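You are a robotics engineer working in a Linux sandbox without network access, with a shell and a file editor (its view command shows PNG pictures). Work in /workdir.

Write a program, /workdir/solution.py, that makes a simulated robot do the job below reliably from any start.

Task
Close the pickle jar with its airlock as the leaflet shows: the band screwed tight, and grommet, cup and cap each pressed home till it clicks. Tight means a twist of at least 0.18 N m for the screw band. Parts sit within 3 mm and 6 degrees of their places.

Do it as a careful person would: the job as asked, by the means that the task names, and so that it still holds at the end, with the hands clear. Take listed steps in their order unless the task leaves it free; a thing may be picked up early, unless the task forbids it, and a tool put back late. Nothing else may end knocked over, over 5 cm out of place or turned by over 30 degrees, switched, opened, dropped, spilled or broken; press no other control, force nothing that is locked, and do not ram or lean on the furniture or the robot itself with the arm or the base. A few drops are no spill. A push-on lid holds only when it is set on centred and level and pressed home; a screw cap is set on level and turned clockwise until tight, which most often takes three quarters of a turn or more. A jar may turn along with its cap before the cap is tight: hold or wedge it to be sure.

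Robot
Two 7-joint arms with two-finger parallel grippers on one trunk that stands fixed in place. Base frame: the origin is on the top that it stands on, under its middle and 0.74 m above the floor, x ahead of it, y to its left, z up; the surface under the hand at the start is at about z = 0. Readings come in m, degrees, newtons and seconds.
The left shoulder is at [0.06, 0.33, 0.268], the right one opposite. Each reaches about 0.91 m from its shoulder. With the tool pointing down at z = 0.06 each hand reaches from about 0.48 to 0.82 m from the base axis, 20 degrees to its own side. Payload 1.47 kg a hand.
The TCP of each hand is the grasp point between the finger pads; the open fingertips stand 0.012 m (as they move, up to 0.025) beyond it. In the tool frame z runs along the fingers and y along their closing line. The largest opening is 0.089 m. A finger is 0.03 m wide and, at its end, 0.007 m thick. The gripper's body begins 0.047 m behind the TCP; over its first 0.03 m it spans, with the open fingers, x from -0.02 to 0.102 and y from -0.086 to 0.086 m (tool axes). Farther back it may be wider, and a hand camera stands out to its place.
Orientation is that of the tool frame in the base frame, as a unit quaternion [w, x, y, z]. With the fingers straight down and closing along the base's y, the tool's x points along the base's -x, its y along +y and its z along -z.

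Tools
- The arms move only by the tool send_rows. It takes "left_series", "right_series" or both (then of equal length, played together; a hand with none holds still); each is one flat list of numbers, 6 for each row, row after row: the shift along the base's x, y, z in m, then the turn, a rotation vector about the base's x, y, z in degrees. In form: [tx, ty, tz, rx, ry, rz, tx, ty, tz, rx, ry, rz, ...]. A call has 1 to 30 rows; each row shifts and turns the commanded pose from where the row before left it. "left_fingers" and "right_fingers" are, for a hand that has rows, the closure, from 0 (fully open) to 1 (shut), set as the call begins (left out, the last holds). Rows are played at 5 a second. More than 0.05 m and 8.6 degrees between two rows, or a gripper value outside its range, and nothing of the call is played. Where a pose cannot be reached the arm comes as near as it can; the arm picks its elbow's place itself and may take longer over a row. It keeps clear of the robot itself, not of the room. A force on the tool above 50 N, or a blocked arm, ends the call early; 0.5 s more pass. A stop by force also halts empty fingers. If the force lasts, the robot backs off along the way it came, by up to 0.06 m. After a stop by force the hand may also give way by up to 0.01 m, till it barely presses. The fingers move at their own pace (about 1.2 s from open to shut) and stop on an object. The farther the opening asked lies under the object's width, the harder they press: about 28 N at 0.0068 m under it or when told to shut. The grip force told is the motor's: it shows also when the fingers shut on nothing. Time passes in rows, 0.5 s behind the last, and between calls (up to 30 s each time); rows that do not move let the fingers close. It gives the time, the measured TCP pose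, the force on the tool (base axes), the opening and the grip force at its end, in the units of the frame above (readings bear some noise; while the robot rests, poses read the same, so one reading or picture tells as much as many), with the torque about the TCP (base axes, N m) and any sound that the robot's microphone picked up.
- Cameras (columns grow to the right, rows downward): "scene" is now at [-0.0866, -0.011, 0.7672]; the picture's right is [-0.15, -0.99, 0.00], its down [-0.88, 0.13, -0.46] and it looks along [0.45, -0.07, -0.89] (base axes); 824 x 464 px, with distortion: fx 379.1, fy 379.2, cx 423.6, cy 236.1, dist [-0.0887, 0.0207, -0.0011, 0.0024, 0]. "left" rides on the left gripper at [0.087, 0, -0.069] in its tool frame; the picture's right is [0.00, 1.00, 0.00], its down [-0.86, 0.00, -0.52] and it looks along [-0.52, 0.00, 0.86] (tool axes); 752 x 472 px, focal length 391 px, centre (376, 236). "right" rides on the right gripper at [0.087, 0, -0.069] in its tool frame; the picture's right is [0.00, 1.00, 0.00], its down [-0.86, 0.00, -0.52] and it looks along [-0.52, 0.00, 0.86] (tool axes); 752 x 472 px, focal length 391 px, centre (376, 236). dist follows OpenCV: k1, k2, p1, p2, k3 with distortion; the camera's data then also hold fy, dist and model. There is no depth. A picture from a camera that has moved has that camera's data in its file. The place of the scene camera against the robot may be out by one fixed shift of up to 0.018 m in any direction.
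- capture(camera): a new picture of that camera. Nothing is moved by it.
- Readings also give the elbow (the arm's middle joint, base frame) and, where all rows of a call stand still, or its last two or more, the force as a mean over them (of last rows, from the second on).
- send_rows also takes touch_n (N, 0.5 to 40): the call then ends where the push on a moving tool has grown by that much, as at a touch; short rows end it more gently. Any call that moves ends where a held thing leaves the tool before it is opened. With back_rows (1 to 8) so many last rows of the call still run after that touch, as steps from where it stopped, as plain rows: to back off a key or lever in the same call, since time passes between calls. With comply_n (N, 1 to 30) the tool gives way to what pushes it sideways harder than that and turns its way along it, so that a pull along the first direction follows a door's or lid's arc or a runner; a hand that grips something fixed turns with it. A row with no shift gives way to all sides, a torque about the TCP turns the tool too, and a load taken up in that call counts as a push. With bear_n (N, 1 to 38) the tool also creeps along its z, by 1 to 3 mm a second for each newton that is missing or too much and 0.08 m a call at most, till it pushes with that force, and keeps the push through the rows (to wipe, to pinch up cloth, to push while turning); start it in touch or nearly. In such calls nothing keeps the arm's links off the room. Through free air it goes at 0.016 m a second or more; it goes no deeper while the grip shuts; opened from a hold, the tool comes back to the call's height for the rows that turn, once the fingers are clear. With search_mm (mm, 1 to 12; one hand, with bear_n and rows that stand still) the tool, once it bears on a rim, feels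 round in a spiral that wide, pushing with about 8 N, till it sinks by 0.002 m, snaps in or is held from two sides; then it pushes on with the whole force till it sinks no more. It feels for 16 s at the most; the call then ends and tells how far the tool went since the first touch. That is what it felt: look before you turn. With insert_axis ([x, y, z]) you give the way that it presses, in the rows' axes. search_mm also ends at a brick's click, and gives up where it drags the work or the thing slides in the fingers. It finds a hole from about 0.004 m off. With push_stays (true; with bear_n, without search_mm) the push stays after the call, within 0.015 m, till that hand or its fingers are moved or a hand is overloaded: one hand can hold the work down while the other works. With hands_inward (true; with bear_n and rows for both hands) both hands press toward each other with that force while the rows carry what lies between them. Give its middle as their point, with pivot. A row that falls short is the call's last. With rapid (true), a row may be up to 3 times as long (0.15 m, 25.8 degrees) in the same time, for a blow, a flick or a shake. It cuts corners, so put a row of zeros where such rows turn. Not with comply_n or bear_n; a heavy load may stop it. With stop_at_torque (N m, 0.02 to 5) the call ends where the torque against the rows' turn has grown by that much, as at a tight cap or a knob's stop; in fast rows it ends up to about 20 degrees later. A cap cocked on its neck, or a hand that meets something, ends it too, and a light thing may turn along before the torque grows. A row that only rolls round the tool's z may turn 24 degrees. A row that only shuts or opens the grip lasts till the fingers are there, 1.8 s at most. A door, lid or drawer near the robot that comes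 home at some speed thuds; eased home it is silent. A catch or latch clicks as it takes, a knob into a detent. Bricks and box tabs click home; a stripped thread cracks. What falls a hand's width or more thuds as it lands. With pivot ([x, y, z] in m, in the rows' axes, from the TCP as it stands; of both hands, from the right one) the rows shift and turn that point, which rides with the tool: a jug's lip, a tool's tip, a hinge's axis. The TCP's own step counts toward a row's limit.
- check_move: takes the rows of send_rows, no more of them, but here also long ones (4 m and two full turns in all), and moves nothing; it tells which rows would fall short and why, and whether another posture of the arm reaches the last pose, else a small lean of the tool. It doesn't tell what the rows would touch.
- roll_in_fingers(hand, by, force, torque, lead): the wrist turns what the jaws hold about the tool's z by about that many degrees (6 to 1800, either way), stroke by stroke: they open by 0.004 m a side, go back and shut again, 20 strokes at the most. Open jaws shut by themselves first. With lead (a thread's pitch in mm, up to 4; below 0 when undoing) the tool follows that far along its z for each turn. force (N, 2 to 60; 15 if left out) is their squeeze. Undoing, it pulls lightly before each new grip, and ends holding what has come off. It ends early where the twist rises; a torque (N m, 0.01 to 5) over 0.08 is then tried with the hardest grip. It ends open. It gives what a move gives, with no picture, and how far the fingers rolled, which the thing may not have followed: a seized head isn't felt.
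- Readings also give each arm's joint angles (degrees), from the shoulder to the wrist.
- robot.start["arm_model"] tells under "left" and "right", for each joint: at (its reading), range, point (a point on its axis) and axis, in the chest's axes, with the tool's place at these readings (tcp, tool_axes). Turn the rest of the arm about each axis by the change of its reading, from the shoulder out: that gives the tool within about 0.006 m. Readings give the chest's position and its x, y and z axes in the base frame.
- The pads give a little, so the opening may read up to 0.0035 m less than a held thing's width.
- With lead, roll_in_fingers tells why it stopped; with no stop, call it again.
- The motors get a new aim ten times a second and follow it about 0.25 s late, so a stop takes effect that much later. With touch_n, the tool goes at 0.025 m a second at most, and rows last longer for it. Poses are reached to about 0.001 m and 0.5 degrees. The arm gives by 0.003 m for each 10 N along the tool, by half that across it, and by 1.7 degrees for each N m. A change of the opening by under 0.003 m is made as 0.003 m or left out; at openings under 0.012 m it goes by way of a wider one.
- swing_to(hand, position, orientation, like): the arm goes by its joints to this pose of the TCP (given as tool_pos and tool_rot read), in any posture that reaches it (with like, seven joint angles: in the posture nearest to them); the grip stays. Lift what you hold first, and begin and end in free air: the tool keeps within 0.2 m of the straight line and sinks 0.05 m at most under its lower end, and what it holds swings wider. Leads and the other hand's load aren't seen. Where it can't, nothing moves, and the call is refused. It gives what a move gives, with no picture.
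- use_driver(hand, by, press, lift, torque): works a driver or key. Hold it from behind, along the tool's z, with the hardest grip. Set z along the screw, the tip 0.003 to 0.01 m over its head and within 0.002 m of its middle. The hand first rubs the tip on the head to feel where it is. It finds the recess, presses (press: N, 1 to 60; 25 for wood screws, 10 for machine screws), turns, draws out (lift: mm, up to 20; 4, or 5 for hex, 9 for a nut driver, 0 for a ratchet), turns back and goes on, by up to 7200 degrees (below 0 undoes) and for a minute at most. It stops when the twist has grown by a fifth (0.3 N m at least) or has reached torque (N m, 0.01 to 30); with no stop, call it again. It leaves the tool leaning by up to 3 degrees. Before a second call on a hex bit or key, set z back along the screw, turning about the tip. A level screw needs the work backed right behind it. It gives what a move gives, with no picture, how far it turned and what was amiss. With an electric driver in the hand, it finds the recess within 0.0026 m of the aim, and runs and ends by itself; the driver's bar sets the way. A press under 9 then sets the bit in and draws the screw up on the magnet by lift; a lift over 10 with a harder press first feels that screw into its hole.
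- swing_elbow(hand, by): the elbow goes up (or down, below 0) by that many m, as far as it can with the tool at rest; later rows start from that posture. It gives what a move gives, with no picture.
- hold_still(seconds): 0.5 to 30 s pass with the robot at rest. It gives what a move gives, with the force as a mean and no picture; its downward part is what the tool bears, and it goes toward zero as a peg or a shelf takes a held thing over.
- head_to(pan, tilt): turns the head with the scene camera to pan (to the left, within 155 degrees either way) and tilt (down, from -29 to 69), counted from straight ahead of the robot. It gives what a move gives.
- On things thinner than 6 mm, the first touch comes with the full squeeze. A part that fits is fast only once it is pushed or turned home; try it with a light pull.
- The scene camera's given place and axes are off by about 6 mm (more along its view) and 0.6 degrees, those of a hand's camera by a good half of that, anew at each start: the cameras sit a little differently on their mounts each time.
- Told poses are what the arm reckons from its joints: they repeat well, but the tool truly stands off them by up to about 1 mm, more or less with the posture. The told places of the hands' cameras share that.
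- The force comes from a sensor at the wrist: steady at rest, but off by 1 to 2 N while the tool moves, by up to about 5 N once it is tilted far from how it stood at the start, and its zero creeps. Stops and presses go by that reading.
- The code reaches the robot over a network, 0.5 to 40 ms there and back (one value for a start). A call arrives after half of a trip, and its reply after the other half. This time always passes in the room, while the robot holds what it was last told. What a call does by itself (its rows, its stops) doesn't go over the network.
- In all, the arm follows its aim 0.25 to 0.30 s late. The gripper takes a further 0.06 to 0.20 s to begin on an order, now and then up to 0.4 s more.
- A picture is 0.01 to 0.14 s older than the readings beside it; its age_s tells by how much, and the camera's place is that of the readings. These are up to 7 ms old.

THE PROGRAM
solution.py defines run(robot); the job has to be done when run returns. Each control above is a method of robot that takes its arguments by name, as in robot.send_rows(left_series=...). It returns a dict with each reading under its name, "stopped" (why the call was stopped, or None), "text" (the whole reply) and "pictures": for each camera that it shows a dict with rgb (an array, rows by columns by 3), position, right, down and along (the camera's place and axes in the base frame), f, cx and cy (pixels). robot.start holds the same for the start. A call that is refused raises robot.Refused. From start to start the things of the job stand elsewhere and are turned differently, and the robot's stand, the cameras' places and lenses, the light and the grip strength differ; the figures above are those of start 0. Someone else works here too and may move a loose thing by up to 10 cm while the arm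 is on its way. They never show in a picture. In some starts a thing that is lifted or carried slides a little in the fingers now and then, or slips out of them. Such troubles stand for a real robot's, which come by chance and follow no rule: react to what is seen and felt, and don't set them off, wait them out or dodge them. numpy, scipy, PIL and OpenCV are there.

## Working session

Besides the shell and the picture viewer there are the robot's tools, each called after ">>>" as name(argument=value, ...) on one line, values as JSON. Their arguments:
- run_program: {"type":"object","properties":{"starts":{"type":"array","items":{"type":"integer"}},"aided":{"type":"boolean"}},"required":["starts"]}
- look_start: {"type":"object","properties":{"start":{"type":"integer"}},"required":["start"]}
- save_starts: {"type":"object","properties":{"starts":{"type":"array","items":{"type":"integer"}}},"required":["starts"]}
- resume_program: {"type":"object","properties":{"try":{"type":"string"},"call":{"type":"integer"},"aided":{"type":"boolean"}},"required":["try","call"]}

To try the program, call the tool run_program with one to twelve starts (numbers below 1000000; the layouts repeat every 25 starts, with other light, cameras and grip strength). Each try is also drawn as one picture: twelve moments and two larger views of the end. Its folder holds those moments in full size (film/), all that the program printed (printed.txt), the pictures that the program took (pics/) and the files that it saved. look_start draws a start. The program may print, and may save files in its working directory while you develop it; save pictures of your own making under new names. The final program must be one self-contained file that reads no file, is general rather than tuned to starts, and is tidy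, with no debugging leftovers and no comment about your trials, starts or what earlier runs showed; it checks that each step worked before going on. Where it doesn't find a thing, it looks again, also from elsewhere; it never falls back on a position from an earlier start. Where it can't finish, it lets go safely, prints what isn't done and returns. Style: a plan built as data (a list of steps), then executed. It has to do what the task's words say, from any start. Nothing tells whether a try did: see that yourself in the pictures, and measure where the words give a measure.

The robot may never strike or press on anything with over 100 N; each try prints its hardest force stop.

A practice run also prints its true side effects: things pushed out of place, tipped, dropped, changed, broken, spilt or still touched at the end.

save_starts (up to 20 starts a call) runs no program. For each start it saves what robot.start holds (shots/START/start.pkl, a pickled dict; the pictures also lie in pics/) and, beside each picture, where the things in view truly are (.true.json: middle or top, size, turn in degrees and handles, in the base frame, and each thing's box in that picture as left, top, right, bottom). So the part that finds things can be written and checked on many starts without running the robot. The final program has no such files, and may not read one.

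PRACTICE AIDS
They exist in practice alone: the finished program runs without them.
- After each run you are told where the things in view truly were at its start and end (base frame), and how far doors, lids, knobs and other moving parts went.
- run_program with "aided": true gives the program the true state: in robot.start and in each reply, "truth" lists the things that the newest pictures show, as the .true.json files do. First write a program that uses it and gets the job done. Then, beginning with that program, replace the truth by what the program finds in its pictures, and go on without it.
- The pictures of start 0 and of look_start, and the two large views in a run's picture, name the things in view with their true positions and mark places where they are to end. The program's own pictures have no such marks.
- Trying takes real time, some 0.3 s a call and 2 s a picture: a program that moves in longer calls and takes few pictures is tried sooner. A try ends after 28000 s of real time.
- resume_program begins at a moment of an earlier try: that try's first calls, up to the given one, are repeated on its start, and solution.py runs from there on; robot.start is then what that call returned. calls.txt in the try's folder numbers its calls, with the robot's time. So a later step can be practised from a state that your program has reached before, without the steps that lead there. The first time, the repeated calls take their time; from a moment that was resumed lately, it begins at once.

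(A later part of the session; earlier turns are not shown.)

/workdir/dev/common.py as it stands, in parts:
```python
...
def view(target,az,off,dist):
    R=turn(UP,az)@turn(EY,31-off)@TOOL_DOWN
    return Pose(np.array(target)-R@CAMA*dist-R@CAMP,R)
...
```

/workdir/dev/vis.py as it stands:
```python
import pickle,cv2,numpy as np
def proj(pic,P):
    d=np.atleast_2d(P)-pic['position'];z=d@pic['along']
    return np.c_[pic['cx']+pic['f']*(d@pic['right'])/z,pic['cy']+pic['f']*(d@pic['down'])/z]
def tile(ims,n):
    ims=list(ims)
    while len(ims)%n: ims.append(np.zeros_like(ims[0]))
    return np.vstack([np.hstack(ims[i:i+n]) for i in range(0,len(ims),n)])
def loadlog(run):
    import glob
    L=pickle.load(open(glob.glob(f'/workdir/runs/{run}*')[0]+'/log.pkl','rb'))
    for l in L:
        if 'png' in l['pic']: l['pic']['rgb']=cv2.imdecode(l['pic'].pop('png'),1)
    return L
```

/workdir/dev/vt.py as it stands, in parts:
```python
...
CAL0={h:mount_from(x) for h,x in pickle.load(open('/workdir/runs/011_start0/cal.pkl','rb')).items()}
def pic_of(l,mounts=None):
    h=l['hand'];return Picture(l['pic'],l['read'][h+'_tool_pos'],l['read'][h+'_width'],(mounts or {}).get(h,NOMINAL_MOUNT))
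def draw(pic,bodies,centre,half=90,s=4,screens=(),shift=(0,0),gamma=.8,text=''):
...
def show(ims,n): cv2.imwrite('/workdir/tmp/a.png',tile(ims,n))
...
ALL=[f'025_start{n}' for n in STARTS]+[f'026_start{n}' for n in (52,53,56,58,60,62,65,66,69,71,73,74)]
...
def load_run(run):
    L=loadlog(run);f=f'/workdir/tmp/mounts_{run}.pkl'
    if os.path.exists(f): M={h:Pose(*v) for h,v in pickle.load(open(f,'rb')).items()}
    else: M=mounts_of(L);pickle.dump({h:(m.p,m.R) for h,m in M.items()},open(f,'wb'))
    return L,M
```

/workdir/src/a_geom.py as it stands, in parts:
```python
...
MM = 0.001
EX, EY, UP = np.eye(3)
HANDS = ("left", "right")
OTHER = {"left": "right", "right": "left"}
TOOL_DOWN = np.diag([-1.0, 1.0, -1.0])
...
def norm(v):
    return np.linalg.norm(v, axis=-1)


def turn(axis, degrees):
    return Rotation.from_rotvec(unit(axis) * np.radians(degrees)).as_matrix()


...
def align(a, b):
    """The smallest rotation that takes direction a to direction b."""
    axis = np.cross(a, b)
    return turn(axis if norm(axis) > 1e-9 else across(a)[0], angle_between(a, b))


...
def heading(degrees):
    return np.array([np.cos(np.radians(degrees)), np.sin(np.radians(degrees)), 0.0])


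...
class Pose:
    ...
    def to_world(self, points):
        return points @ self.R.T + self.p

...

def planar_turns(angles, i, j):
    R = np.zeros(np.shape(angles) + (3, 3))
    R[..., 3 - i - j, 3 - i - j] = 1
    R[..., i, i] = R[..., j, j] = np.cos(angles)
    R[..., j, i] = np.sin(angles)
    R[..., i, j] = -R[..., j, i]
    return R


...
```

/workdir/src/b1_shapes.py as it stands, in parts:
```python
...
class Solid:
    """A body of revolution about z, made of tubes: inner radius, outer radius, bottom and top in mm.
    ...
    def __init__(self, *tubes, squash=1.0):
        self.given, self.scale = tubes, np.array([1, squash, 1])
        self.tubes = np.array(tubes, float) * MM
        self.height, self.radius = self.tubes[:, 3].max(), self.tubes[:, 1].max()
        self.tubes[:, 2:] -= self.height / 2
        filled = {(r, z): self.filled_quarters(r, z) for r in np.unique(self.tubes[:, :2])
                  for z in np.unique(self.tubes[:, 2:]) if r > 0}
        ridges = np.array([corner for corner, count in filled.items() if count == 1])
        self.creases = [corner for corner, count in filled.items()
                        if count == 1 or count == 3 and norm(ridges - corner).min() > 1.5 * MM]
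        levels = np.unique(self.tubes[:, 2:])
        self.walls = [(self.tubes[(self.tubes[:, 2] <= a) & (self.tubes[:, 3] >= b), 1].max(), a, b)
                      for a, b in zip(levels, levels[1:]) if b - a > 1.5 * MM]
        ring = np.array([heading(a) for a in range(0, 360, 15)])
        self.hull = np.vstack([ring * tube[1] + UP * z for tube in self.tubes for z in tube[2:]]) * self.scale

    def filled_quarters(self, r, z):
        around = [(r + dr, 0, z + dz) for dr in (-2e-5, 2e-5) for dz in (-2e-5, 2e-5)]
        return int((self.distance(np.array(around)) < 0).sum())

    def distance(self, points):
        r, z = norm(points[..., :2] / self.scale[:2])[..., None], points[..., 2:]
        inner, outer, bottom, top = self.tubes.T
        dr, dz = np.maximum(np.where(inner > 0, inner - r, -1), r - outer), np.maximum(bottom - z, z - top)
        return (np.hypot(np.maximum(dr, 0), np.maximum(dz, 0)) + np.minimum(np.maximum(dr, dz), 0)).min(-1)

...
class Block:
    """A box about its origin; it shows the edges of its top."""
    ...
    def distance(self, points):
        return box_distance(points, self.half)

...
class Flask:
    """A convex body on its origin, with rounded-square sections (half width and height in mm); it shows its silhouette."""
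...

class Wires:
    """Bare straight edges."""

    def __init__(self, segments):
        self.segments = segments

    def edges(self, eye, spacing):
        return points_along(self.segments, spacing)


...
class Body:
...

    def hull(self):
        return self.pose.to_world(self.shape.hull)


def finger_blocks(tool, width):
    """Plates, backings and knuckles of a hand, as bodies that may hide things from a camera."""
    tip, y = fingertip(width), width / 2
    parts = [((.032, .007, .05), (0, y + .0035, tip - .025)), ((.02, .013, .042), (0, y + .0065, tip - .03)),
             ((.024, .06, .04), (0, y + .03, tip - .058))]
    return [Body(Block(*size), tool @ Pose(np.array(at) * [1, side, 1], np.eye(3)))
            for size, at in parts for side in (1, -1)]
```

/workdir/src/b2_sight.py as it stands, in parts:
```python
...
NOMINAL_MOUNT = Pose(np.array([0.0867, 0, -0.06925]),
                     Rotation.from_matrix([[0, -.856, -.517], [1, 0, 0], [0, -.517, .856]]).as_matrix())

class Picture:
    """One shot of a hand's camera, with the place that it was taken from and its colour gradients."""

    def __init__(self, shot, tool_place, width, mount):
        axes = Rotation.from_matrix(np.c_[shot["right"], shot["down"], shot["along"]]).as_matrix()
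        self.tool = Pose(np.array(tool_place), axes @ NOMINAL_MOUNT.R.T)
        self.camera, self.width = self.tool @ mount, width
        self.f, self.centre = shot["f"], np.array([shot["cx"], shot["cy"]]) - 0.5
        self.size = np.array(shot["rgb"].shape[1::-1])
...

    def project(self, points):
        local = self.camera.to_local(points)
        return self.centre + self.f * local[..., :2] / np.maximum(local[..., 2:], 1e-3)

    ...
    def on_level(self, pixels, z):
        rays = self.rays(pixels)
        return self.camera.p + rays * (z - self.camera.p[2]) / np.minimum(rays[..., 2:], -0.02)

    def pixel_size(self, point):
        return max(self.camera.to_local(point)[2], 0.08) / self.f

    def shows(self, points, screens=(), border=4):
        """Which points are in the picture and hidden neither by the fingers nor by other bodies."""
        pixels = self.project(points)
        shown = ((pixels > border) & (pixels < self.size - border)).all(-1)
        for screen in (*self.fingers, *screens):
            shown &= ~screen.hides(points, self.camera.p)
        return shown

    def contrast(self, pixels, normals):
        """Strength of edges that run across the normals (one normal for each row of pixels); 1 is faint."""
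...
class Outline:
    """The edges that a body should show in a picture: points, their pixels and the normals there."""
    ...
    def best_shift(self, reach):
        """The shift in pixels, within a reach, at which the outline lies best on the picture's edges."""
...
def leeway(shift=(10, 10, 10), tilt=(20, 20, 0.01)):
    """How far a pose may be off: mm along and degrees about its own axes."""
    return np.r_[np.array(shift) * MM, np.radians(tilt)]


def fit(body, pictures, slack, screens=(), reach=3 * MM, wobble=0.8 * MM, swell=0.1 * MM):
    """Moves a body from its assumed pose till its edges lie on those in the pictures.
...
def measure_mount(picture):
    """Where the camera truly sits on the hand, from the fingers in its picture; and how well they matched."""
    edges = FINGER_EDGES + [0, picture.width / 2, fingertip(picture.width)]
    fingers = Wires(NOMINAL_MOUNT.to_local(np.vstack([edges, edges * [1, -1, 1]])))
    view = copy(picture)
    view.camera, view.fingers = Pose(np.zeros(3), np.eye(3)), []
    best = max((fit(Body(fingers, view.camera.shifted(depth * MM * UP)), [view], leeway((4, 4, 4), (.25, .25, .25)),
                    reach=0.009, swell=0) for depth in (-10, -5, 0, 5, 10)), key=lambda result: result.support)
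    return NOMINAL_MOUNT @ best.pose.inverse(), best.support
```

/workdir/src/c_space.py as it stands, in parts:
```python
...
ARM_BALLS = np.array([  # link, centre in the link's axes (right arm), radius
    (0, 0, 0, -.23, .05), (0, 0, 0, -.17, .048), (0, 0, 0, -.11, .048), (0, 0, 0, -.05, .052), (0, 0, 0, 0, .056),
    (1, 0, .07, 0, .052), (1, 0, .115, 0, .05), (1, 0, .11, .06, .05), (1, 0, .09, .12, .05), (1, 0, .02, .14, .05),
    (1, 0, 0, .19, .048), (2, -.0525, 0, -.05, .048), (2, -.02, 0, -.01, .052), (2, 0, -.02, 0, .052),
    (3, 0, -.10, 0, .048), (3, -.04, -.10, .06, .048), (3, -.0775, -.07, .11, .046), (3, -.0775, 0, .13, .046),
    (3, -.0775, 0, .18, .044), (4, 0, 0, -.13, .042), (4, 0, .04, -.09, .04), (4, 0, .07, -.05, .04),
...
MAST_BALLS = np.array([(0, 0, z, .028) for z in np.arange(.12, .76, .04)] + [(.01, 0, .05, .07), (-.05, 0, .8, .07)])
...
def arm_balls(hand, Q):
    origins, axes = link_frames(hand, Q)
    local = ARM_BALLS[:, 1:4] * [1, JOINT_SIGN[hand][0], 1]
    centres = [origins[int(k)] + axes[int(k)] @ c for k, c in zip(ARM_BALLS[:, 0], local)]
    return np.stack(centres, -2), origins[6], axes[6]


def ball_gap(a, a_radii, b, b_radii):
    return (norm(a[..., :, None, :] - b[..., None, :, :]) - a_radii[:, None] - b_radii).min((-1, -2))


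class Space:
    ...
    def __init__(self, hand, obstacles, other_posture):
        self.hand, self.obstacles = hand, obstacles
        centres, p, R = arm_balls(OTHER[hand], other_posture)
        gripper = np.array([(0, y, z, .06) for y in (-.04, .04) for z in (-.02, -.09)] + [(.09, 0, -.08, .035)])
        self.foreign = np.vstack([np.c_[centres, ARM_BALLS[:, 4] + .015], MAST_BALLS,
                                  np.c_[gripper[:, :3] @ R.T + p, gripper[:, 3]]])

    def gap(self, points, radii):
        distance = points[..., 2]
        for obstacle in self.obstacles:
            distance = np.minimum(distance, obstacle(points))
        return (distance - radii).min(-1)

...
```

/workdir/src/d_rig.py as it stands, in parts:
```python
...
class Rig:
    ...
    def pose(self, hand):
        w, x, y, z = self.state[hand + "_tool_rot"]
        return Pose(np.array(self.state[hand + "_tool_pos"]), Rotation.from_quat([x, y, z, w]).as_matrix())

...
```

View /workdir/tmp/a.png

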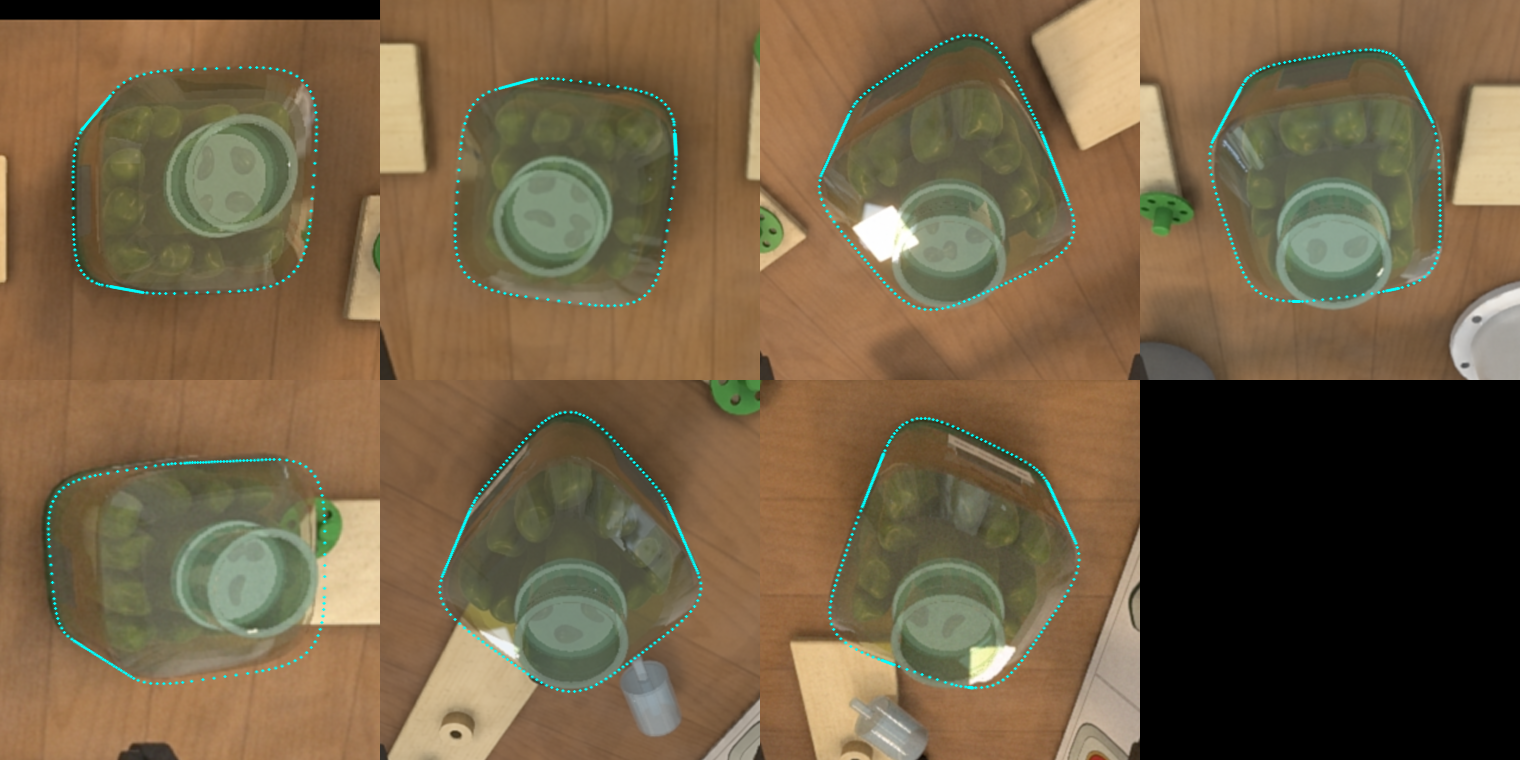

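```bash
cd /workdir; python3 - <<'E'
s=open('src/b1_shapes.py').read()
s=s.replace('''        self.hull = np.vstack([ring * tube[1] + UP * z for tube in self.tubes for z in tube[2:]]) * self.scale
''','''        self.hull = np.vstack([ring * tube[1] + UP * z for tube in self.tubes for z in tube[2:]]) * self.scale
        self.core = np.vstack([ring * (max(inner, outer / 3) + outer) / 2 + UP * (bottom + top) / 2
                               for inner, outer, bottom, top in self.tubes]) * self.scale
        self.middle = np.average([(a + b) / 2 for _, a, b in self.walls],
                                 weights=[r * r * (b - a) for r, a, b in self.walls]) * UP
        self.extent = max(2 * self.radius, self.height)
''')
s=s.replace('''class Wires:''','''class Balls:
    """Balls given by centre and radius."""

    def __init__(self, balls):
        self.centres, self.radii = balls[:, :3], balls[:, 3]

    def hides(self, points, eye, margin):
        rays, centres = points - eye, self.centres - eye
        length = (rays ** 2).sum(1)[:, None]
        reach = rays @ centres.T
        share = np.clip(reach / length, 0, 1)
        return ((centres ** 2).sum(1) - 2 * share * reach + share ** 2 * length < (self.radii + margin) ** 2).any(1)


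class Wires:''')
s=s.replace('''    def hull(self):
        return self.pose.to_world(self.shape.hull)
''','''    def hull(self):
        return self.pose.to_world(self.shape.hull)

    def may_hide(self, points, eye):
        """A quick test by bounding balls."""
        if not hasattr(self.shape, "hull"):
            return True
        middle = points.mean(0)
        radius = norm(self.shape.hull).max() + norm(points - middle).max()
        ray = middle - eye
        return norm(eye + np.clip((self.pose.p - eye) @ ray / (ray @ ray), 0, 1) * ray - self.pose.p) < radius + MM
''')
open('src/b1_shapes.py','w').write(s)

s=open('src/b2_sight.py').read()
a=s.index('class Picture');b=s.index('    def project')
s=s[:a]+'''TABLE_TONE = np.log([139.0, 95.5, 60.5])
GREY = np.array([0.07, -0.11])


@dataclass(frozen=True)
class Colour:
    """Bounds on hue (degrees), saturation and brightness; the first two are of log(red/green) and log(blue/green)."""
    hue: tuple = (-180, 180)
    saturation: tuple = (0, 9)
    brightness: tuple = (0, 999)


class View:
    """A hand's camera at some pose of the tool: what it would see, and where."""

    def __init__(self, tool, mount, width, lens, robot=()):
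        self.tool, self.camera, self.width = tool, tool @ mount, width
        self.f, self.centre = lens["f"], np.array([lens["cx"], lens["cy"]]) - 0.5
        self.size = np.array(lens["rgb"].shape[1::-1])
        self.screens = [*finger_blocks(tool, width), *robot]

'''+s[b:]
s=s.replace('''        for screen in (*self.fingers, *screens):
            shown &= ~screen.hides(points, self.camera.p)
        return shown

''','''        for screen in (*self.screens, *screens):
            if shown.any() and screen.may_hide(points, self.camera.p):
                shown &= ~screen.hides(points, self.camera.p)
        return shown


class Picture(View):
    """One shot of a hand's camera, with its colours and their gradients."""

    def __init__(self, shot, tool_place, mount, width, robot=(), cast=0.0):
        axes = Rotation.from_matrix(np.c_[shot["right"], shot["down"], shot["along"]]).as_matrix()
        super().__init__(Pose(np.array(tool_place), axes @ NOMINAL_MOUNT.R.T), mount, width, shot, robot)
        self.rgb = cv2.GaussianBlur(np.asarray(shot["rgb"], np.float32), (0, 0), 0.6)
        self.tone = np.log(cv2.GaussianBlur(self.rgb, (0, 0), 0.8) + 8) - np.float32(cast)
        warm, blue = (self.tone[..., k] - self.tone[..., 1] - np.float32(grey) for k, grey in zip((0, 2), GREY))
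        self.qualities = np.degrees(np.arctan2(blue, warm)), np.hypot(warm, blue), np.exp(self.tone.max(2)) - 8
        grain = (2 + 0.02 * cv2.blur(self.rgb.max(2), (5, 5)))[..., None]
        gx, gy = (cv2.Sobel(self.rgb, cv2.CV_32F, *order, scale=0.125) / grain for order in ((1, 0), (0, 1)))
        self.tensor = np.dstack([(gx * gx).sum(2), (gx * gy).sum(2), (gy * gy).sum(2)])

    def colour_cast(self):
        """How the table's colour in this picture differs from its usual one."""
        off, cast = (self.tone[::4, ::4] - TABLE_TONE).reshape(-1, 3), np.zeros(3)
        for _ in range(4):
            alike = (norm(off - cast - (off - cast)[:, 1:2]) < 0.12) & (np.abs(off[:, 1] - cast[1]) < 0.4)
            if alike.mean() > 0.1:
                cast = np.median(off[alike], 0)
        return cast

    def mask(self, colour):
        hue, saturation, brightness = self.qualities
        return (((hue - colour.hue[0]) % 360 <= colour.hue[1] - colour.hue[0])
                & (saturation >= colour.saturation[0]) & (saturation <= colour.saturation[1])
                & (brightness >= colour.brightness[0]) & (brightness <= colour.brightness[1]))

    def coloured(self, points, colour):
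        """For each point, whether the picture has a colour there."""
        columns, rows = np.clip(np.rint(self.project(points)), 0, self.size - 1).astype(int).T
        return self.mask(colour)[rows, columns]

    def spots(self, colour, extent, level, count=6):
        """Pixels in the middle of patches of a colour that are about as large as a thing at some level."""
        mask = cv2.morphologyEx(np.float32(self.mask(colour)), cv2.MORPH_OPEN, np.ones((2, 2), np.uint8))
        side = int(np.clip(0.55 * extent / self.pixel_size(self.on_level(self.centre, level)), 4, 110)) * 2 + 1
        inner, outer = (cv2.blur(mask, (s, s), borderType=cv2.BORDER_CONSTANT) for s in (side, 2 * side + 1))
        response, found = inner - 0.9 * np.maximum(4 * outer - inner, 0) / 3, []
        while len(found) < count and response.max() > 0.06:
            row, column = np.unravel_index(response.argmax(), response.shape)
            top, left = max(row - side // 2, 0), max(column - side // 2, 0)
            rows, columns = np.nonzero(mask[top:row + side // 2 + 1, left:column + side // 2 + 1])
            found.append(np.array([left + columns.mean(), top + rows.mean()]))
            cv2.circle(response, (int(column), int(row)), side, 0, -1)
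        return found

''')
s=s.replace("view.camera, view.fingers = Pose(np.zeros(3), np.eye(3)), []","view.camera, view.screens = Pose(np.zeros(3), np.eye(3)), []")
open('src/b2_sight.py','w').write(s)

s=open('src/c_space.py').read()
s=s.replace('''def ball_gap(''','''def whole_arm(hand, q):
    """The balls of an arm and, generously, of its gripper."""
    centres, p, R = arm_balls(hand, q)
    gripper = np.array([(0, y, z, .045) for y in (-.04, .04) for z in (-.02, -.09)] + [(.09, 0, -.08, .025)])
    return np.vstack([np.c_[centres, ARM_BALLS[:, 4]], np.c_[gripper[:, :3] @ R.T + p, gripper[:, 3]]])


def ball_gap(''')
a=s.index("        centres, p, R = arm_balls(OTHER[hand], other_posture)");b=s.index("    def gap(")
s=s[:a]+"        self.foreign = np.vstack([whole_arm(OTHER[hand], other_posture) + [0, 0, 0, .015], MAST_BALLS])\n\n"+s[b:]
open('src/c_space.py','w').write(s)

s=open('src/a_geom.py').read()
s=s.replace('''def planar_turns(''','''def standing(place, axis=UP):
    return Pose(np.array(place, float), align(UP, axis))


def planar_turns(''')
open('src/a_geom.py','w').write(s)

s=open('dev/vt.py').read()
s=s.replace('''def pic_of(l,mounts=None):
    h=l['hand'];return Picture(l['pic'],l['read'][h+'_tool_pos'],l['read'][h+'_width'],(mounts or {}).get(h,NOMINAL_MOUNT))''','''def pic_of(l,mounts=None,casts=None):
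    h=l['hand'];q={k:np.radians(l['read'][k+'_joint angles']) for k in HANDS}
    robot=[Body(Balls(np.vstack([whole_arm(h,q[h])[:len(ARM_BALLS)],whole_arm(OTHER[h],q[OTHER[h]]),MAST_BALLS])),standing([0,0,0]))]
    return Picture(l['pic'],l['read'][h+'_tool_pos'],(mounts or {}).get(h,NOMINAL_MOUNT),l['read'][h+'_width'],robot,(casts or {}).get(h,0.))''')
open('dev/vt.py','w').write(s)
E
cat > src/b3_things.py <<'E'


# ----------------------------------------------------------------------------------------------
# The things of the job
# ----------------------------------------------------------------------------------------------
@dataclass(eq=False)
class Part:
    name: str
    shape: Solid
    colour: Colour
    seat: float          # height of its middle once it is set on the jar
    sinks: float         # how far it goes down from the rim that takes it to its seat
    grips: tuple         # walls to take it by (bottom, top and radius in mm), the best first
    may_fall: float = 0  # how far above its seat it may be let go
    squeeze: float = 1   # the opening asked for, as a share of its width, if it is soft
    clear: bool = False  # whether it can be seen through


GUARD = Part("guard", Solid((0, 19.55, 0, 3.1), (0, 5.9, 0, 20.2), (0, 5.1, 0, 21)),
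             Colour((-150, -110), (0.5, 9)), 0.127, 0.0235, ((3.1, 20.2, 5.9), (0, 3.1, 19.55)), may_fall=0.018)
SEAL = Part("seal", Solid((17, 19.3, 0, 7.7), (17, 24, 5.3, 7.7)),
            Colour((-45, -21), (0.66, 9)), 0.139, 0.0053, ((5.3, 7.7, 24),), may_fall=0.0032, squeeze=0.46)
LID = Part("lid", Solid((7.85, 16, 0, 7), (7.85, 24, 4.2, 7), (7.85, 12.85, 0, 17.9)),
           Colour(saturation=(0, 0.11), brightness=(100, 999)), 0.148, 0.0042, ((7, 17.9, 12.85), (4.2, 7, 24)))
BAND = Part("band", Solid((25, 27.4, 0, 16.9), (18.35, 27.4, 15.2, 16.9)),
            Colour((-92, -60), (0.58, 9), (50, 999)), 0.146, 0.0085, ((0, 16.9, 27.4),))
GROMMET = Part("grommet", Solid((4.8, 6.8, 0, 16.8), (4.8, 11.4, 8.1, 16.8)),
               Colour(saturation=(0, 0.26), brightness=(0, 70)), 0.159, 0.007, ((8.1, 16.8, 11.4),), squeeze=0.8)
CUP = Part("cup", Solid((0, 4.3, 0, 22), (0, 19, 20.2, 22.2), (17.2, 19, 20.2, 68)),
           Colour((95, 200), (0.06, 0.3), (85, 999)), 0.181, 0.0195, ((20.2, 68, 19),), clear=True)
BELL = Part("bell", Solid((6.7, 10.35, 0, 30.4), (0, 10.35, 28, 30.4)),
            Colour((95, 145), (0.27, 9)), 0.194, 0.028, ((0, 30.4, 10.35),), may_fall=0.022)
CAP = Part("cap", Solid((19.4, 22.05, 0, 11.9), (0, 21.25, 9.4, 13)),
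           Colour((-21, 8), (0.58, 9)), 0.212, 0.0084, ((0, 11.9, 22.05),))
PARTS = (GUARD, SEAL, LID, BAND, GROMMET, CUP, BELL, CAP)

JAR = Flask((56, 0), (53.7, 95), (39, 114))
JAR_COLOUR = Colour((-175, -55), (0.12, 0.7), (0, 175))
NECK = Solid((20.4, 23.9, 0, 23.4))
NECK_COLOUR = Colour((-175, -112), (0.17, 0.5), (70, 999))
JAR_HEIGHT = 0.14
BOARD = Block(0.32, 0.08, 0.01)
BOARD_COLOUR = Colour((-88, -54), (0.15, 0.36), (115, 999))
SOCKET = Solid((4.6, 12.5, 0, 14))
SOCKET_OFFSET = 0.045
PAPER_COLOUR = Colour(saturation=(0, 0.19), brightness=(85, 999))
TABLE_COLOUR = Colour((-62, -34), (0.3, 0.62))
LEAFLET_WIDTH, LEAFLET_DEPTH, LEAFLET_HEIGHT = 0.42, 0.193, 0.267
E
cat > src/e_scene.py <<'E'


# ----------------------------------------------------------------------------------------------
# What stands where
# ----------------------------------------------------------------------------------------------
STANCES = [UP, -UP] + [turn(heading(a), tilt) @ UP for tilt, step in ((25, 45), (55, 40), (90, 20), (125, 30), (155, 45))
                       for a in range(0, 360, step)]


def within_work_area(points):
    return (points[..., 0] > -0.12) & (points[..., 0] < 0.7) & (np.abs(points[..., 1]) < 0.8)


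def crossing_point(sightings, level):
    """The point nearest to some lines of sight (picture, pixel), and loosely to a level."""
    A, b = 0.02 * np.outer(UP, UP), 0.02 * level * UP
    for picture, pixel in sightings:
        ray = picture.rays(pixel)
        side = np.eye(3) - np.outer(ray, ray)
        A, b = A + side, b + side @ picture.camera.p
    return np.linalg.solve(A, b)


class Scene:
    """The places of the jar, the loose parts and the things round them, as last seen."""

    def __init__(self):
        self.jar = None
        self.leaflet, self.boards = [], []
        self.loose, self.mounted = {}, {}

    def on_jar(self, height):
        return Pose(self.jar.p + height * UP, self.jar.R)

    def neck(self):
        return Body(NECK, self.on_jar(JAR_HEIGHT - NECK.height / 2))

    def stack(self, see_through=False):
        return [self.neck()] + [Body(part.shape, self.on_jar(height)) for part, height in self.mounted.items()
                                if not (see_through and part.clear)]

    def bodies(self, without=None, see_through=False):
        """Everything that a hand may run into; or, seeing through what is clear, everything that hides."""
        loose = [Body(part.shape, pose) for part, pose in self.loose.items()
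                 if part is not without and not (see_through and part.clear)]
        jar = [Body(JAR, self.jar)] + self.stack(see_through)[see_through:] if self.jar else []
        return self.leaflet + self.boards + loose + jar

    def screens(self, without=None):
        return self.bodies(without, see_through=True)

    def floor_under(self, points):
        """Height of the table or board under each point."""
        level = np.zeros(len(points))
        for board in self.boards:
            if board.shape is BOARD:
                level[board.distance(points * [1, 1, 0] + board.pose.p[2] * UP) < 0] = 2 * BOARD.half[2]
        return level

    def candidates(self, pictures, colour, extent, level, screens):
        """Places where a colour shows, the ones seen in most pictures first, each with those pictures."""
        sightings = [(picture, pixel, picture.on_level(pixel, level)) for picture in pictures
                     for pixel in picture.spots(colour, extent, level)]
        sightings = [s for s in sightings if within_work_area(s[2]) and s[0].shows(s[2][None], screens)[0]]
        groups = []
        for sighting in sightings:
            group = next((g for g in groups if norm(g[0][2] - sighting[2]) < 0.012 + extent / 3
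                          and all(s[0] is not sighting[0] for s in g)), None)
            groups.append([sighting]) if group is None else group.append(sighting)
        groups.sort(key=len, reverse=True)
        return [(crossing_point([s[:2] for s in group], level), [s[0] for s in group]) for group in groups]

    def find_leaflet(self, pictures):
        """Finds the edge on which the leaflet's front stands, and sets up its two sheets behind that."""
        points = [np.zeros((0, 3))]
        for picture in pictures:
            paper = cv2.morphologyEx(np.uint8(picture.mask(PAPER_COLOUR)), cv2.MORPH_CLOSE, np.ones((5, 5), np.uint8))
            for contour in cv2.findContours(paper, cv2.RETR_EXTERNAL, cv2.CHAIN_APPROX_NONE)[0]:
                if cv2.contourArea(contour) > 1500:
                    rim = picture.on_level(contour[::3, 0], 0)
                    rim = rim[(rim[:, 0] > 0.2) & within_work_area(rim)]
                    points.append(rim[picture.coloured(rim - 0.008 * EX, TABLE_COLOUR)])
        points = np.vstack(points)
        if len(points) < 30:
            return
        tallies = [(np.convolve(np.histogram(points @ heading(a), np.arange(-0.6, 1.2, 0.002))[0], [1, 1, 1], "same"), a)
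                   for a in range(-50, 51)]
        tally, bearing = max(tallies, key=lambda t: t[0].max())
        front, out, along = -0.599 + 0.002 * tally.argmax(), heading(bearing), heading(bearing + 90)
        first, last = np.percentile(points[np.abs(points @ out - front) < 0.004] @ along, [1, 99])
        width = max(2 * LEAFLET_WIDTH - (last - first), last - first)
        lean = np.degrees(np.arctan2(LEAFLET_DEPTH / 2, LEAFLET_HEIGHT))
        sheet = Block(0.004, width, np.hypot(LEAFLET_DEPTH / 2, LEAFLET_HEIGHT))
        middle = (front + LEAFLET_DEPTH / 2) * out + (first + last) / 2 * along + LEAFLET_HEIGHT / 2 * UP
        self.leaflet = [Body(sheet, Pose(middle - side * LEAFLET_DEPTH / 4 * out, turn(UP, bearing) @ turn(EY, side * lean)))
                        for side in (1, -1)]

    def find_boards(self, pictures):
        """Finds the pale boards in a view from above that is pieced together from the pictures."""
        step, top = 0.004, 2 * BOARD.half[2]
        grid = np.stack(np.meshgrid(np.arange(0, 0.55, step), np.arange(-0.74, 0.74, step), [top]), -1)[:, :, 0]
        points, votes = grid.reshape(-1, 3), 0
        for picture in pictures:
            votes = votes + picture.shows(points, self.screens()) * (2 * picture.coloured(points, BOARD_COLOUR) - 1.0)
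        wood = np.float32(np.sign(votes)).reshape(grid.shape[:2])
        offsets = np.stack(np.meshgrid(*[np.arange(-46, 47) * step] * 2, [0]), -1)[:, :, 0]
        responses = []
        for bearing in range(0, 180, 3):
            depth = BOARD.distance(offsets @ turn(UP, bearing))
            inside, around = depth < 0, (depth >= 0) & (depth < 0.016)
            kernel = np.float32(inside / inside.sum() - around / around.sum())
            responses.append(cv2.filter2D(wood, -1, kernel, borderType=cv2.BORDER_CONSTANT))
        responses, self.boards = np.array(responses), []
        while responses.max() > 0.8 and len(self.boards) < 6:
            k, row, column = np.unravel_index(responses.argmax(), responses.shape)
            board = Body(BOARD, Pose(grid[row, column] - top / 2 * UP, turn(UP, 3 * k)))
            responses[:, board.distance(grid) < 0.03] = 0
            board.pose = fit(board, pictures, leeway((8, 8, .1), (.01, .01, 3)), self.screens(), 5 * MM).pose
            self.boards.append(board)
            for side in (1, -1):
                socket = Body(SOCKET, board.pose @ standing([side * SOCKET_OFFSET, 0, (top + SOCKET.height) / 2]))
                seen = fit(socket, pictures, leeway((2, 2, .1), (.01, .01, .01)), self.screens())
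                if seen.support > 0.5 and self.colour_share(Body(SOCKET, seen.pose), BOARD_COLOUR, pictures, []) > 0.4:
                    self.boards.append(socket)

    def find_jar(self, pictures):
        """Finds the jar by its colour, then its outline and its neck; tells whether it did."""
        screens, best = self.leaflet, None
        for place, showing in self.candidates(pictures, JAR_COLOUR, 0.125, 0.07, screens)[:4]:
            for bearing in range(0, 90, 15):
                seen = fit(Body(JAR, Pose(place * [1, 1, 0], turn(UP, bearing))), showing[:3],
                           leeway((15, 15, .1), (.01, .01, 10)), screens, 16 * MM)
                if best is None or seen.merit > best.merit:
                    best = seen
        if best is None or best.support < 0.45:
            return False
        self.jar = best.pose
        return True

    @staticmethod
    def colour_share(body, colour, pictures, screens):
        core = body.pose.to_world(body.shape.core)
        found = np.concatenate([picture.coloured(core, colour)[picture.shows(core, screens)] for picture in pictures])
        return found.mean() if len(found) > 5 else 0.0

    def looks_right(self, part, seen, pictures, screens):
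        return (seen.support > 0.5 and seen.count > 20
                and self.colour_share(Body(part.shape, seen.pose), part.colour, pictures, screens) > 0.3)

    def find_part(self, part, pictures, near=None):
        """Fits a part in any stance to the patches of its colour, on the table or on the jar."""
        screens, best = self.screens(part), None
        found = self.candidates(pictures, part.colour, part.shape.extent, 0.017, screens)
        if self.jar:
            found += [c for c in self.candidates(pictures, part.colour, part.shape.extent, part.seat, screens)
                      if norm((c[0] - self.jar.p)[:2]) < 0.06]
        if near is not None:
            found.sort(key=lambda c: norm(c[0] - near))
        for place, showing in found[:5]:
            showing = sorted(showing, key=lambda picture: norm(picture.camera.p - place))[:3]
            seen = self.best_stance(part, place, showing, screens)
            if self.looks_right(part, seen, showing, screens) and (best is None or seen.merit > best.merit):
                best = seen
                if best.support > 0.66:
                    break
        return best

    def best_stance(self, part, place, pictures, screens):
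        ranked = []
        for axis in STANCES:
            body = Body(part.shape, standing(place, axis) @ standing(-part.shape.middle))
            outlines = [Outline(body, picture, screens) for picture in pictures]
            merit = sum(o.best_shift(5 * MM / o.picture.pixel_size(place))[1] for o in outlines if len(o) > 8)
            ranked.append((merit + (abs(axis[2]) == 1), body))
        ranked.sort(key=lambda r: -r[0])
        fits = [fit(body, pictures, leeway((6, 6, 6), (15, 15, .01)), screens, 5 * MM) for _, body in ranked[:8]]
        fits.sort(key=lambda seen: -seen.merit)
        fits = [fit(Body(part.shape, pose), pictures, leeway((4, 4, 4), (10, 10, .01)), screens, 2 * MM)
                for seen in fits[:2] for pose in (seen.pose, seen.pose @ Pose(2 * part.shape.middle, TOOL_DOWN))]
        return max(fits, key=lambda seen: seen.merit)
E
cd dev; cat > t_scene.py <<'E'
from vt import *
np.set_printoptions(precision=1,suppress=True,linewidth=150)
TN={'guard':'pickle guard','seal':'rubber seal','lid':'airlock lid','band':'screw band','grommet':'rubber grommet','cup':'airlock cup','bell':'floating bell','cap':'vented cap'}
def setup(run):
    L,M=load_run(run);S=[l for l in L if l['tag'].startswith('survey')]
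    casts={h:pic_of([l for l in S if l['hand']==h][1]).colour_cast() for h in HANDS}
    P=[pic_of(l,M,casts) for l in S];T={}
    for l in S:
        for t in l['truth']: T.setdefault(t['name'],t)
    return L,M,casts,P,T
if __name__=='__main__':
  for run in ALL[int(sys.argv[1])::2]:
    L,M,casts,P,T=setup(run);sc=Scene();t0=time.time();out=run[4:]
    sc.find_leaflet(P);t=T['airlock leaflet'];c=(sc.leaflet[0].pose.p+sc.leaflet[1].pose.p)/2
    out+=f" leaf {(c-t['centre'])[:2]*1000} {np.degrees(np.arctan2(sc.leaflet[0].pose.R[1,0],sc.leaflet[0].pose.R[0,0]))-90-t['yaw']:.0f} w{sc.leaflet[0].shape.half[1]*2:.2f}"
    ok=sc.find_jar(P);t=T['pickle jar']
    out+=f" jar {(sc.jar.p-t['centre'])[:2]*1000} {(np.degrees(np.arctan2(sc.jar.R[1,0],sc.jar.R[0,0]))-t['yaw']+45)%90-45:.0f}" if ok else ' NOJAR'
    sc.find_boards(P)
    out+=' boards '+' '.join('S' if b.shape is SOCKET else '%.1f'%min(norm((b.pose.p-T[n]['centre'])[:2])*1000 for n in('lid board','airlock board') if n in T) for b in sc.boards)+' t%.1f\n    '%(time.time()-t0)
    for part in PARTS:
        f=sc.find_part(part,P);t=T.get(TN[part.name])
        if f is None: out+=f' {part.name} NONE';continue
        sc.loose[part]=f.pose
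        e=norm(f.pose.p-t['centre'])*1000;da=f.pose.tilt-t['tilt']
        out+=f" {part.name} {e:.1f}/{da:.0f}/{f.support:.2f}"+('!!' if e>4 or abs(da)>10 else '')
    print(out,' t%.1f'%(time.time()-t0),flush=True)
E
export OMP_NUM_THREADS=1; (python3 t_scene.py 0 > ../tmp/o1.txt 2>&1 & python3 t_scene.py 1 > ../tmp/o2.txt 2>&1; wait); cat ../tmp/o1.txt ../tmp/o2.txt
```

```text
start26 leaf [4.7 2.4] -0 w0.43 jar [-0.1  0.1] -0 boards 0.9 S 0.3 t2.1
     guard 17.4/179/0.89!! seal 0.4/0/0.87 lid 1.7/0/0.90 band 0.8/0/0.81 grommet 0.9/1/0.87 cup NONE bell 0.3/0/0.91 cap 0.5/-0/0.77  t7.2
start34 leaf [ 3.1 -0.1] 0 w0.42 jar [ 0.5 -0.2] -0 boards 2.0 S 0.6 t1.9
     guard 1.5/0/0.76 seal 1.0/1/0.88 lid 2.2/0/0.88 band 1.6/0/0.85 grommet 1.2/1/0.87 cup NONE bell 1.5/4/0.91 cap 1.8/2/0.81  t7.6
start39 leaf [ 0.7 -0.7] 0 w0.42 jar [ 0.  -0.5] -1 boards 0.6 S 0.7 t1.9
     guard 2.9/-2/0.66 seal 2.3/1/0.87 lid 3.4/1/0.86 band 1.8/0/0.83 grommet 2.0/2/0.63 cup 1.1/-1/0.66 bell 0.8/1/0.89 cap 1.0/-1/0.75  t8.0
start52 leaf [2.3 4.2] -0 w0.43 jar [-0.2  1.6] 0 boards 1.0 S 1.7 t1.9
     guard 2.3/1/0.68 seal 2.5/1/0.88 lid 2.1/0/0.87 band 2.1/0/0.81 grommet 1.6/4/0.90 cup 4.1/-0/0.59!! bell 2.2/4/0.91 cap 1.7/3/0.80  t6.6
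start56 leaf [ 4.5 -1.1] 0 w0.42 jar [ 1.3 -0.4] -0 boards 1.3 S 1.7 t1.8
     guard 20.1/175/0.93!! seal 2.4/1/0.86 lid 3.3/0/0.88 band 1.0/1/0.84 grommet 1.7/1/0.86 cup 2.1/-1/0.56 bell 2.0/3/0.77 cap 1.4/-2/0.71  t7.3
start60 leaf [ 1.7 -0.2] 0 w0.42 jar [-0.5  0.2] -1 boards 0.4 S 0.7 t1.8
     guard 1.5/2/0.75 seal 0.9/1/0.88 lid 2.5/0/0.88 band 0.8/0/0.82 grommet 1.8/1/0.85 cup 1.9/-1/0.68 bell 3.4/4/0.93 cap 2.5/3/0.81  t6.3
start65 leaf [ 3.2 -0.1] -0 w0.42 jar [-0.5 -0.3] 0 boards 1.5 S 0.4 t1.9
     guard 1.8/0/0.77 seal 1.5/0/0.89 lid 2.0/0/0.91 band 1.2/0/0.82 grommet 1.1/1/0.88 cup 0.6/0/0.70 bell 3.7/-0/0.84 cap 1.8/3/0.80  t6.4
start69 leaf [ 3.5 -0. ] 0 w0.42 jar [0.9 0. ] 0 boards 2.3 S 2.2 t1.9
     guard 2.8/2/0.72 seal 3.0/-2/0.82 lid 3.3/1/0.87 band 1.7/0/0.85 grommet 1.9/-3/0.81 cup 1.4/-1/0.62 bell 1.2/1/0.92 cap 1.9/3/0.83  t7.5
start73 leaf [2.5 0.6] -0 w0.42 jar [-0.3 -0.2] 0 boards 0.4 S 0.5 t2.0
     guard 0.6/-1/0.63 seal 1.3/-2/0.83 lid 1.7/0/0.87 band 1.6/1/0.85 grommet 1.2/0/0.92 cup 0.8/0/0.66 bell 1.1/0/0.90 cap 1.8/2/0.81  t7.6
start29 leaf [1.8 7.2] -0 w0.44 jar [ 0.3 -0.1] 0 boards 1.1 S 0.7 t2.1
     guard 1.4/-2/0.67 seal 1.0/3/0.86 lid 2.2/0/0.86 band 1.5/0/0.83 grommet 2.0/0/0.90 cup 1.2/-0/0.72 bell 1.0/3/0.91 cap 2.3/5/0.81  t6.9
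start36 leaf [3.4 1.6] 0 w0.42 jar [-0.5  0. ] -0 boards 0.8 S 0.6 t1.9
     guard 0.7/-3/0.69 seal 0.2/-2/0.81 lid 0.9/0/0.87 band 1.6/1/0.84 grommet 1.7/1/0.90 cup 1.5/-0/0.66 bell 2.4/1/0.90 cap 1.4/2/0.80  t6.8
start43 leaf [ 2.4 -5.5] 0 w0.42 jar [-0.6 -2.6] -0 boards 4.4 0.8 t1.9
     guard 6.1/2/0.79!! seal 3.9/1/0.88 lid 5.4/0/0.87!! band 1.0/0/0.85 grommet 3.6/1/0.83 cup 3.9/0/0.68 bell 4.1/-2/0.75!! cap 4.8/2/0.82!!  t6.6
start53 leaf [ 2.7 -1.5] 0 w0.43 jar [ 0.5 -0. ] -1 boards 0.3 S 0.5 t2.0
     guard 1.0/1/0.74 seal 1.3/1/0.89 lid 1.6/0/0.87 band 0.9/1/0.77 grommet 1.2/1/0.79 cup 1.3/-0/0.54 bell 3.3/2/0.92 cap 2.0/-1/0.79  t7.9
start58 leaf [-0.2  0.9] -0 w0.42 jar [-1.8  0.1] 0 boards 1.2 S 0.9 t1.9
     guard 1.0/1/0.70 seal 1.4/1/0.86 lid 1.5/0/0.86 band 1.5/1/0.81 grommet 3.6/0/0.89 cup 2.9/0/0.64 bell 2.4/1/0.89 cap 2.7/1/0.78  t7.6
start62 leaf [2.1 0.3] -1 w0.42 jar [-1.   0.2] -0 boards 0.4 S 0.9 t1.9
     guard 2.8/-3/0.64 seal 1.6/-1/0.81 lid 1.2/0/0.88 band 2.0/1/0.85 grommet 1.7/2/0.82 cup 2.4/-1/0.65 bell 2.2/4/0.91 cap 0.7/-0/0.79  t7.1
start66 leaf [ 1.8 -6.7] 0 w0.44 jar [0.7 0.3] 0 boards 1.1 S 2.1 t1.9
     guard 1.1/1/0.73 seal 0.9/1/0.89 lid 1.7/0/0.85 band 1.6/1/0.81 grommet 0.8/1/0.86 cup 1.2/-1/0.62 bell 0.9/1/0.90 cap 1.0/1/0.81  t8.1
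start71 leaf [ 2.5 -0.8] 0 w0.42 jar [-1. -1.] -0 boards 1.4 S 0.7 t1.8
     guard 1.6/-1/0.70 seal 1.5/0/0.89 lid 1.5/0/0.86 band 1.7/1/0.81 grommet 2.3/1/0.86 cup 1.8/-0/0.64 bell 1.0/3/0.71 cap 0.9/2/0.81  t7.3
start74 leaf [ 3.5 -1.5] -0 w0.42 jar [ 0.9 -0.6] -0 boards 2.6 S 1.0 t1.9
     guard 0.5/2/0.81 seal 0.8/1/0.88 lid 1.4/0/0.89 band 1.3/1/0.82 grommet 3.0/1/0.85 cup 3.1/-0/0.69 bell 2.5/1/0.89 cap 3.4/4/0.83  t6.6
```

```bash
cd /workdir/dev; cat > q.py <<'E'
from t_scene import *
ims=[]
for run in ('025_start26','025_start34','026_start52','026_start53'):
    L,M,casts,P,T=setup(run);sc=Scene();sc.find_leaflet(P);sc.find_jar(P);sc.find_boards(P)
    scr=sc.screens(CUP);c=np.array(T['airlock cup']['centre'])
    C=sc.candidates(P,CUP.colour,CUP.shape.extent,.017,scr);print(run,[((p-c)*1000,len(s)) for p,s in C])
    place,showing=min(C,key=lambda x:norm(x[0]-c));showing=sorted(showing,key=lambda p:norm(p.camera.p-place))[:3]
    f=sc.best_stance(CUP,place,showing,scr);print(f.support,f.count,sc.colour_share(Body(CUP.shape,f.pose),CUP.colour,showing,scr),(f.pose.p-c)*1000,f.pose.tilt)
    for p,s in list(zip(showing,f.shifts))[:2]:
        ims.append(draw(p,[Body(CUP.shape,f.pose)],c,48,4,shift=s))
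show(ims,4)
E
python3 q.py
```

```text
025_start26 [(array([11.6, -1.3,  1.9]), 4), (array([-189.1,  369.5,  -14.2]), 3)]
0.6976906973129949 366 0.2916666666666667 [-0.3 -0.  -0.8] 89.77370099616357
025_start34 [(array([-6.4,  0.5,  2. ]), 4), (array([-199.3,  642.1,  -28.9]), 3), (array([-184.3,  670.7,   -5. ]), 1)]
0.3840581601457942 330 0.8657407407407407 [ 0.1 -1.6 -4.7] 89.36479980186178
026_start52 [(array([ 8.7, -2.8,  0.2]), 4)]
0.5893045894962844 351 0.6620370370370371 [ 1.5  0.7 -3.7] 89.97925317203266
026_start53 [(array([ 7.6, -6.3,  1.6]), 4), (array([-174.5,  666.5,  -40. ]), 3), (array([-169.6,   -9.2,  -38. ]), 3), (array([-169.6,   43.8,  -12. ]), 1), (array([-158.7,  697.6,  -12. ]), 1), (array([-177.5,  -18.1,  -12. ]), 1)]
0.5404365059431607 396 0.42857142857142855 [ 0.6  0.1 -1.1] 90.65196282099973
```

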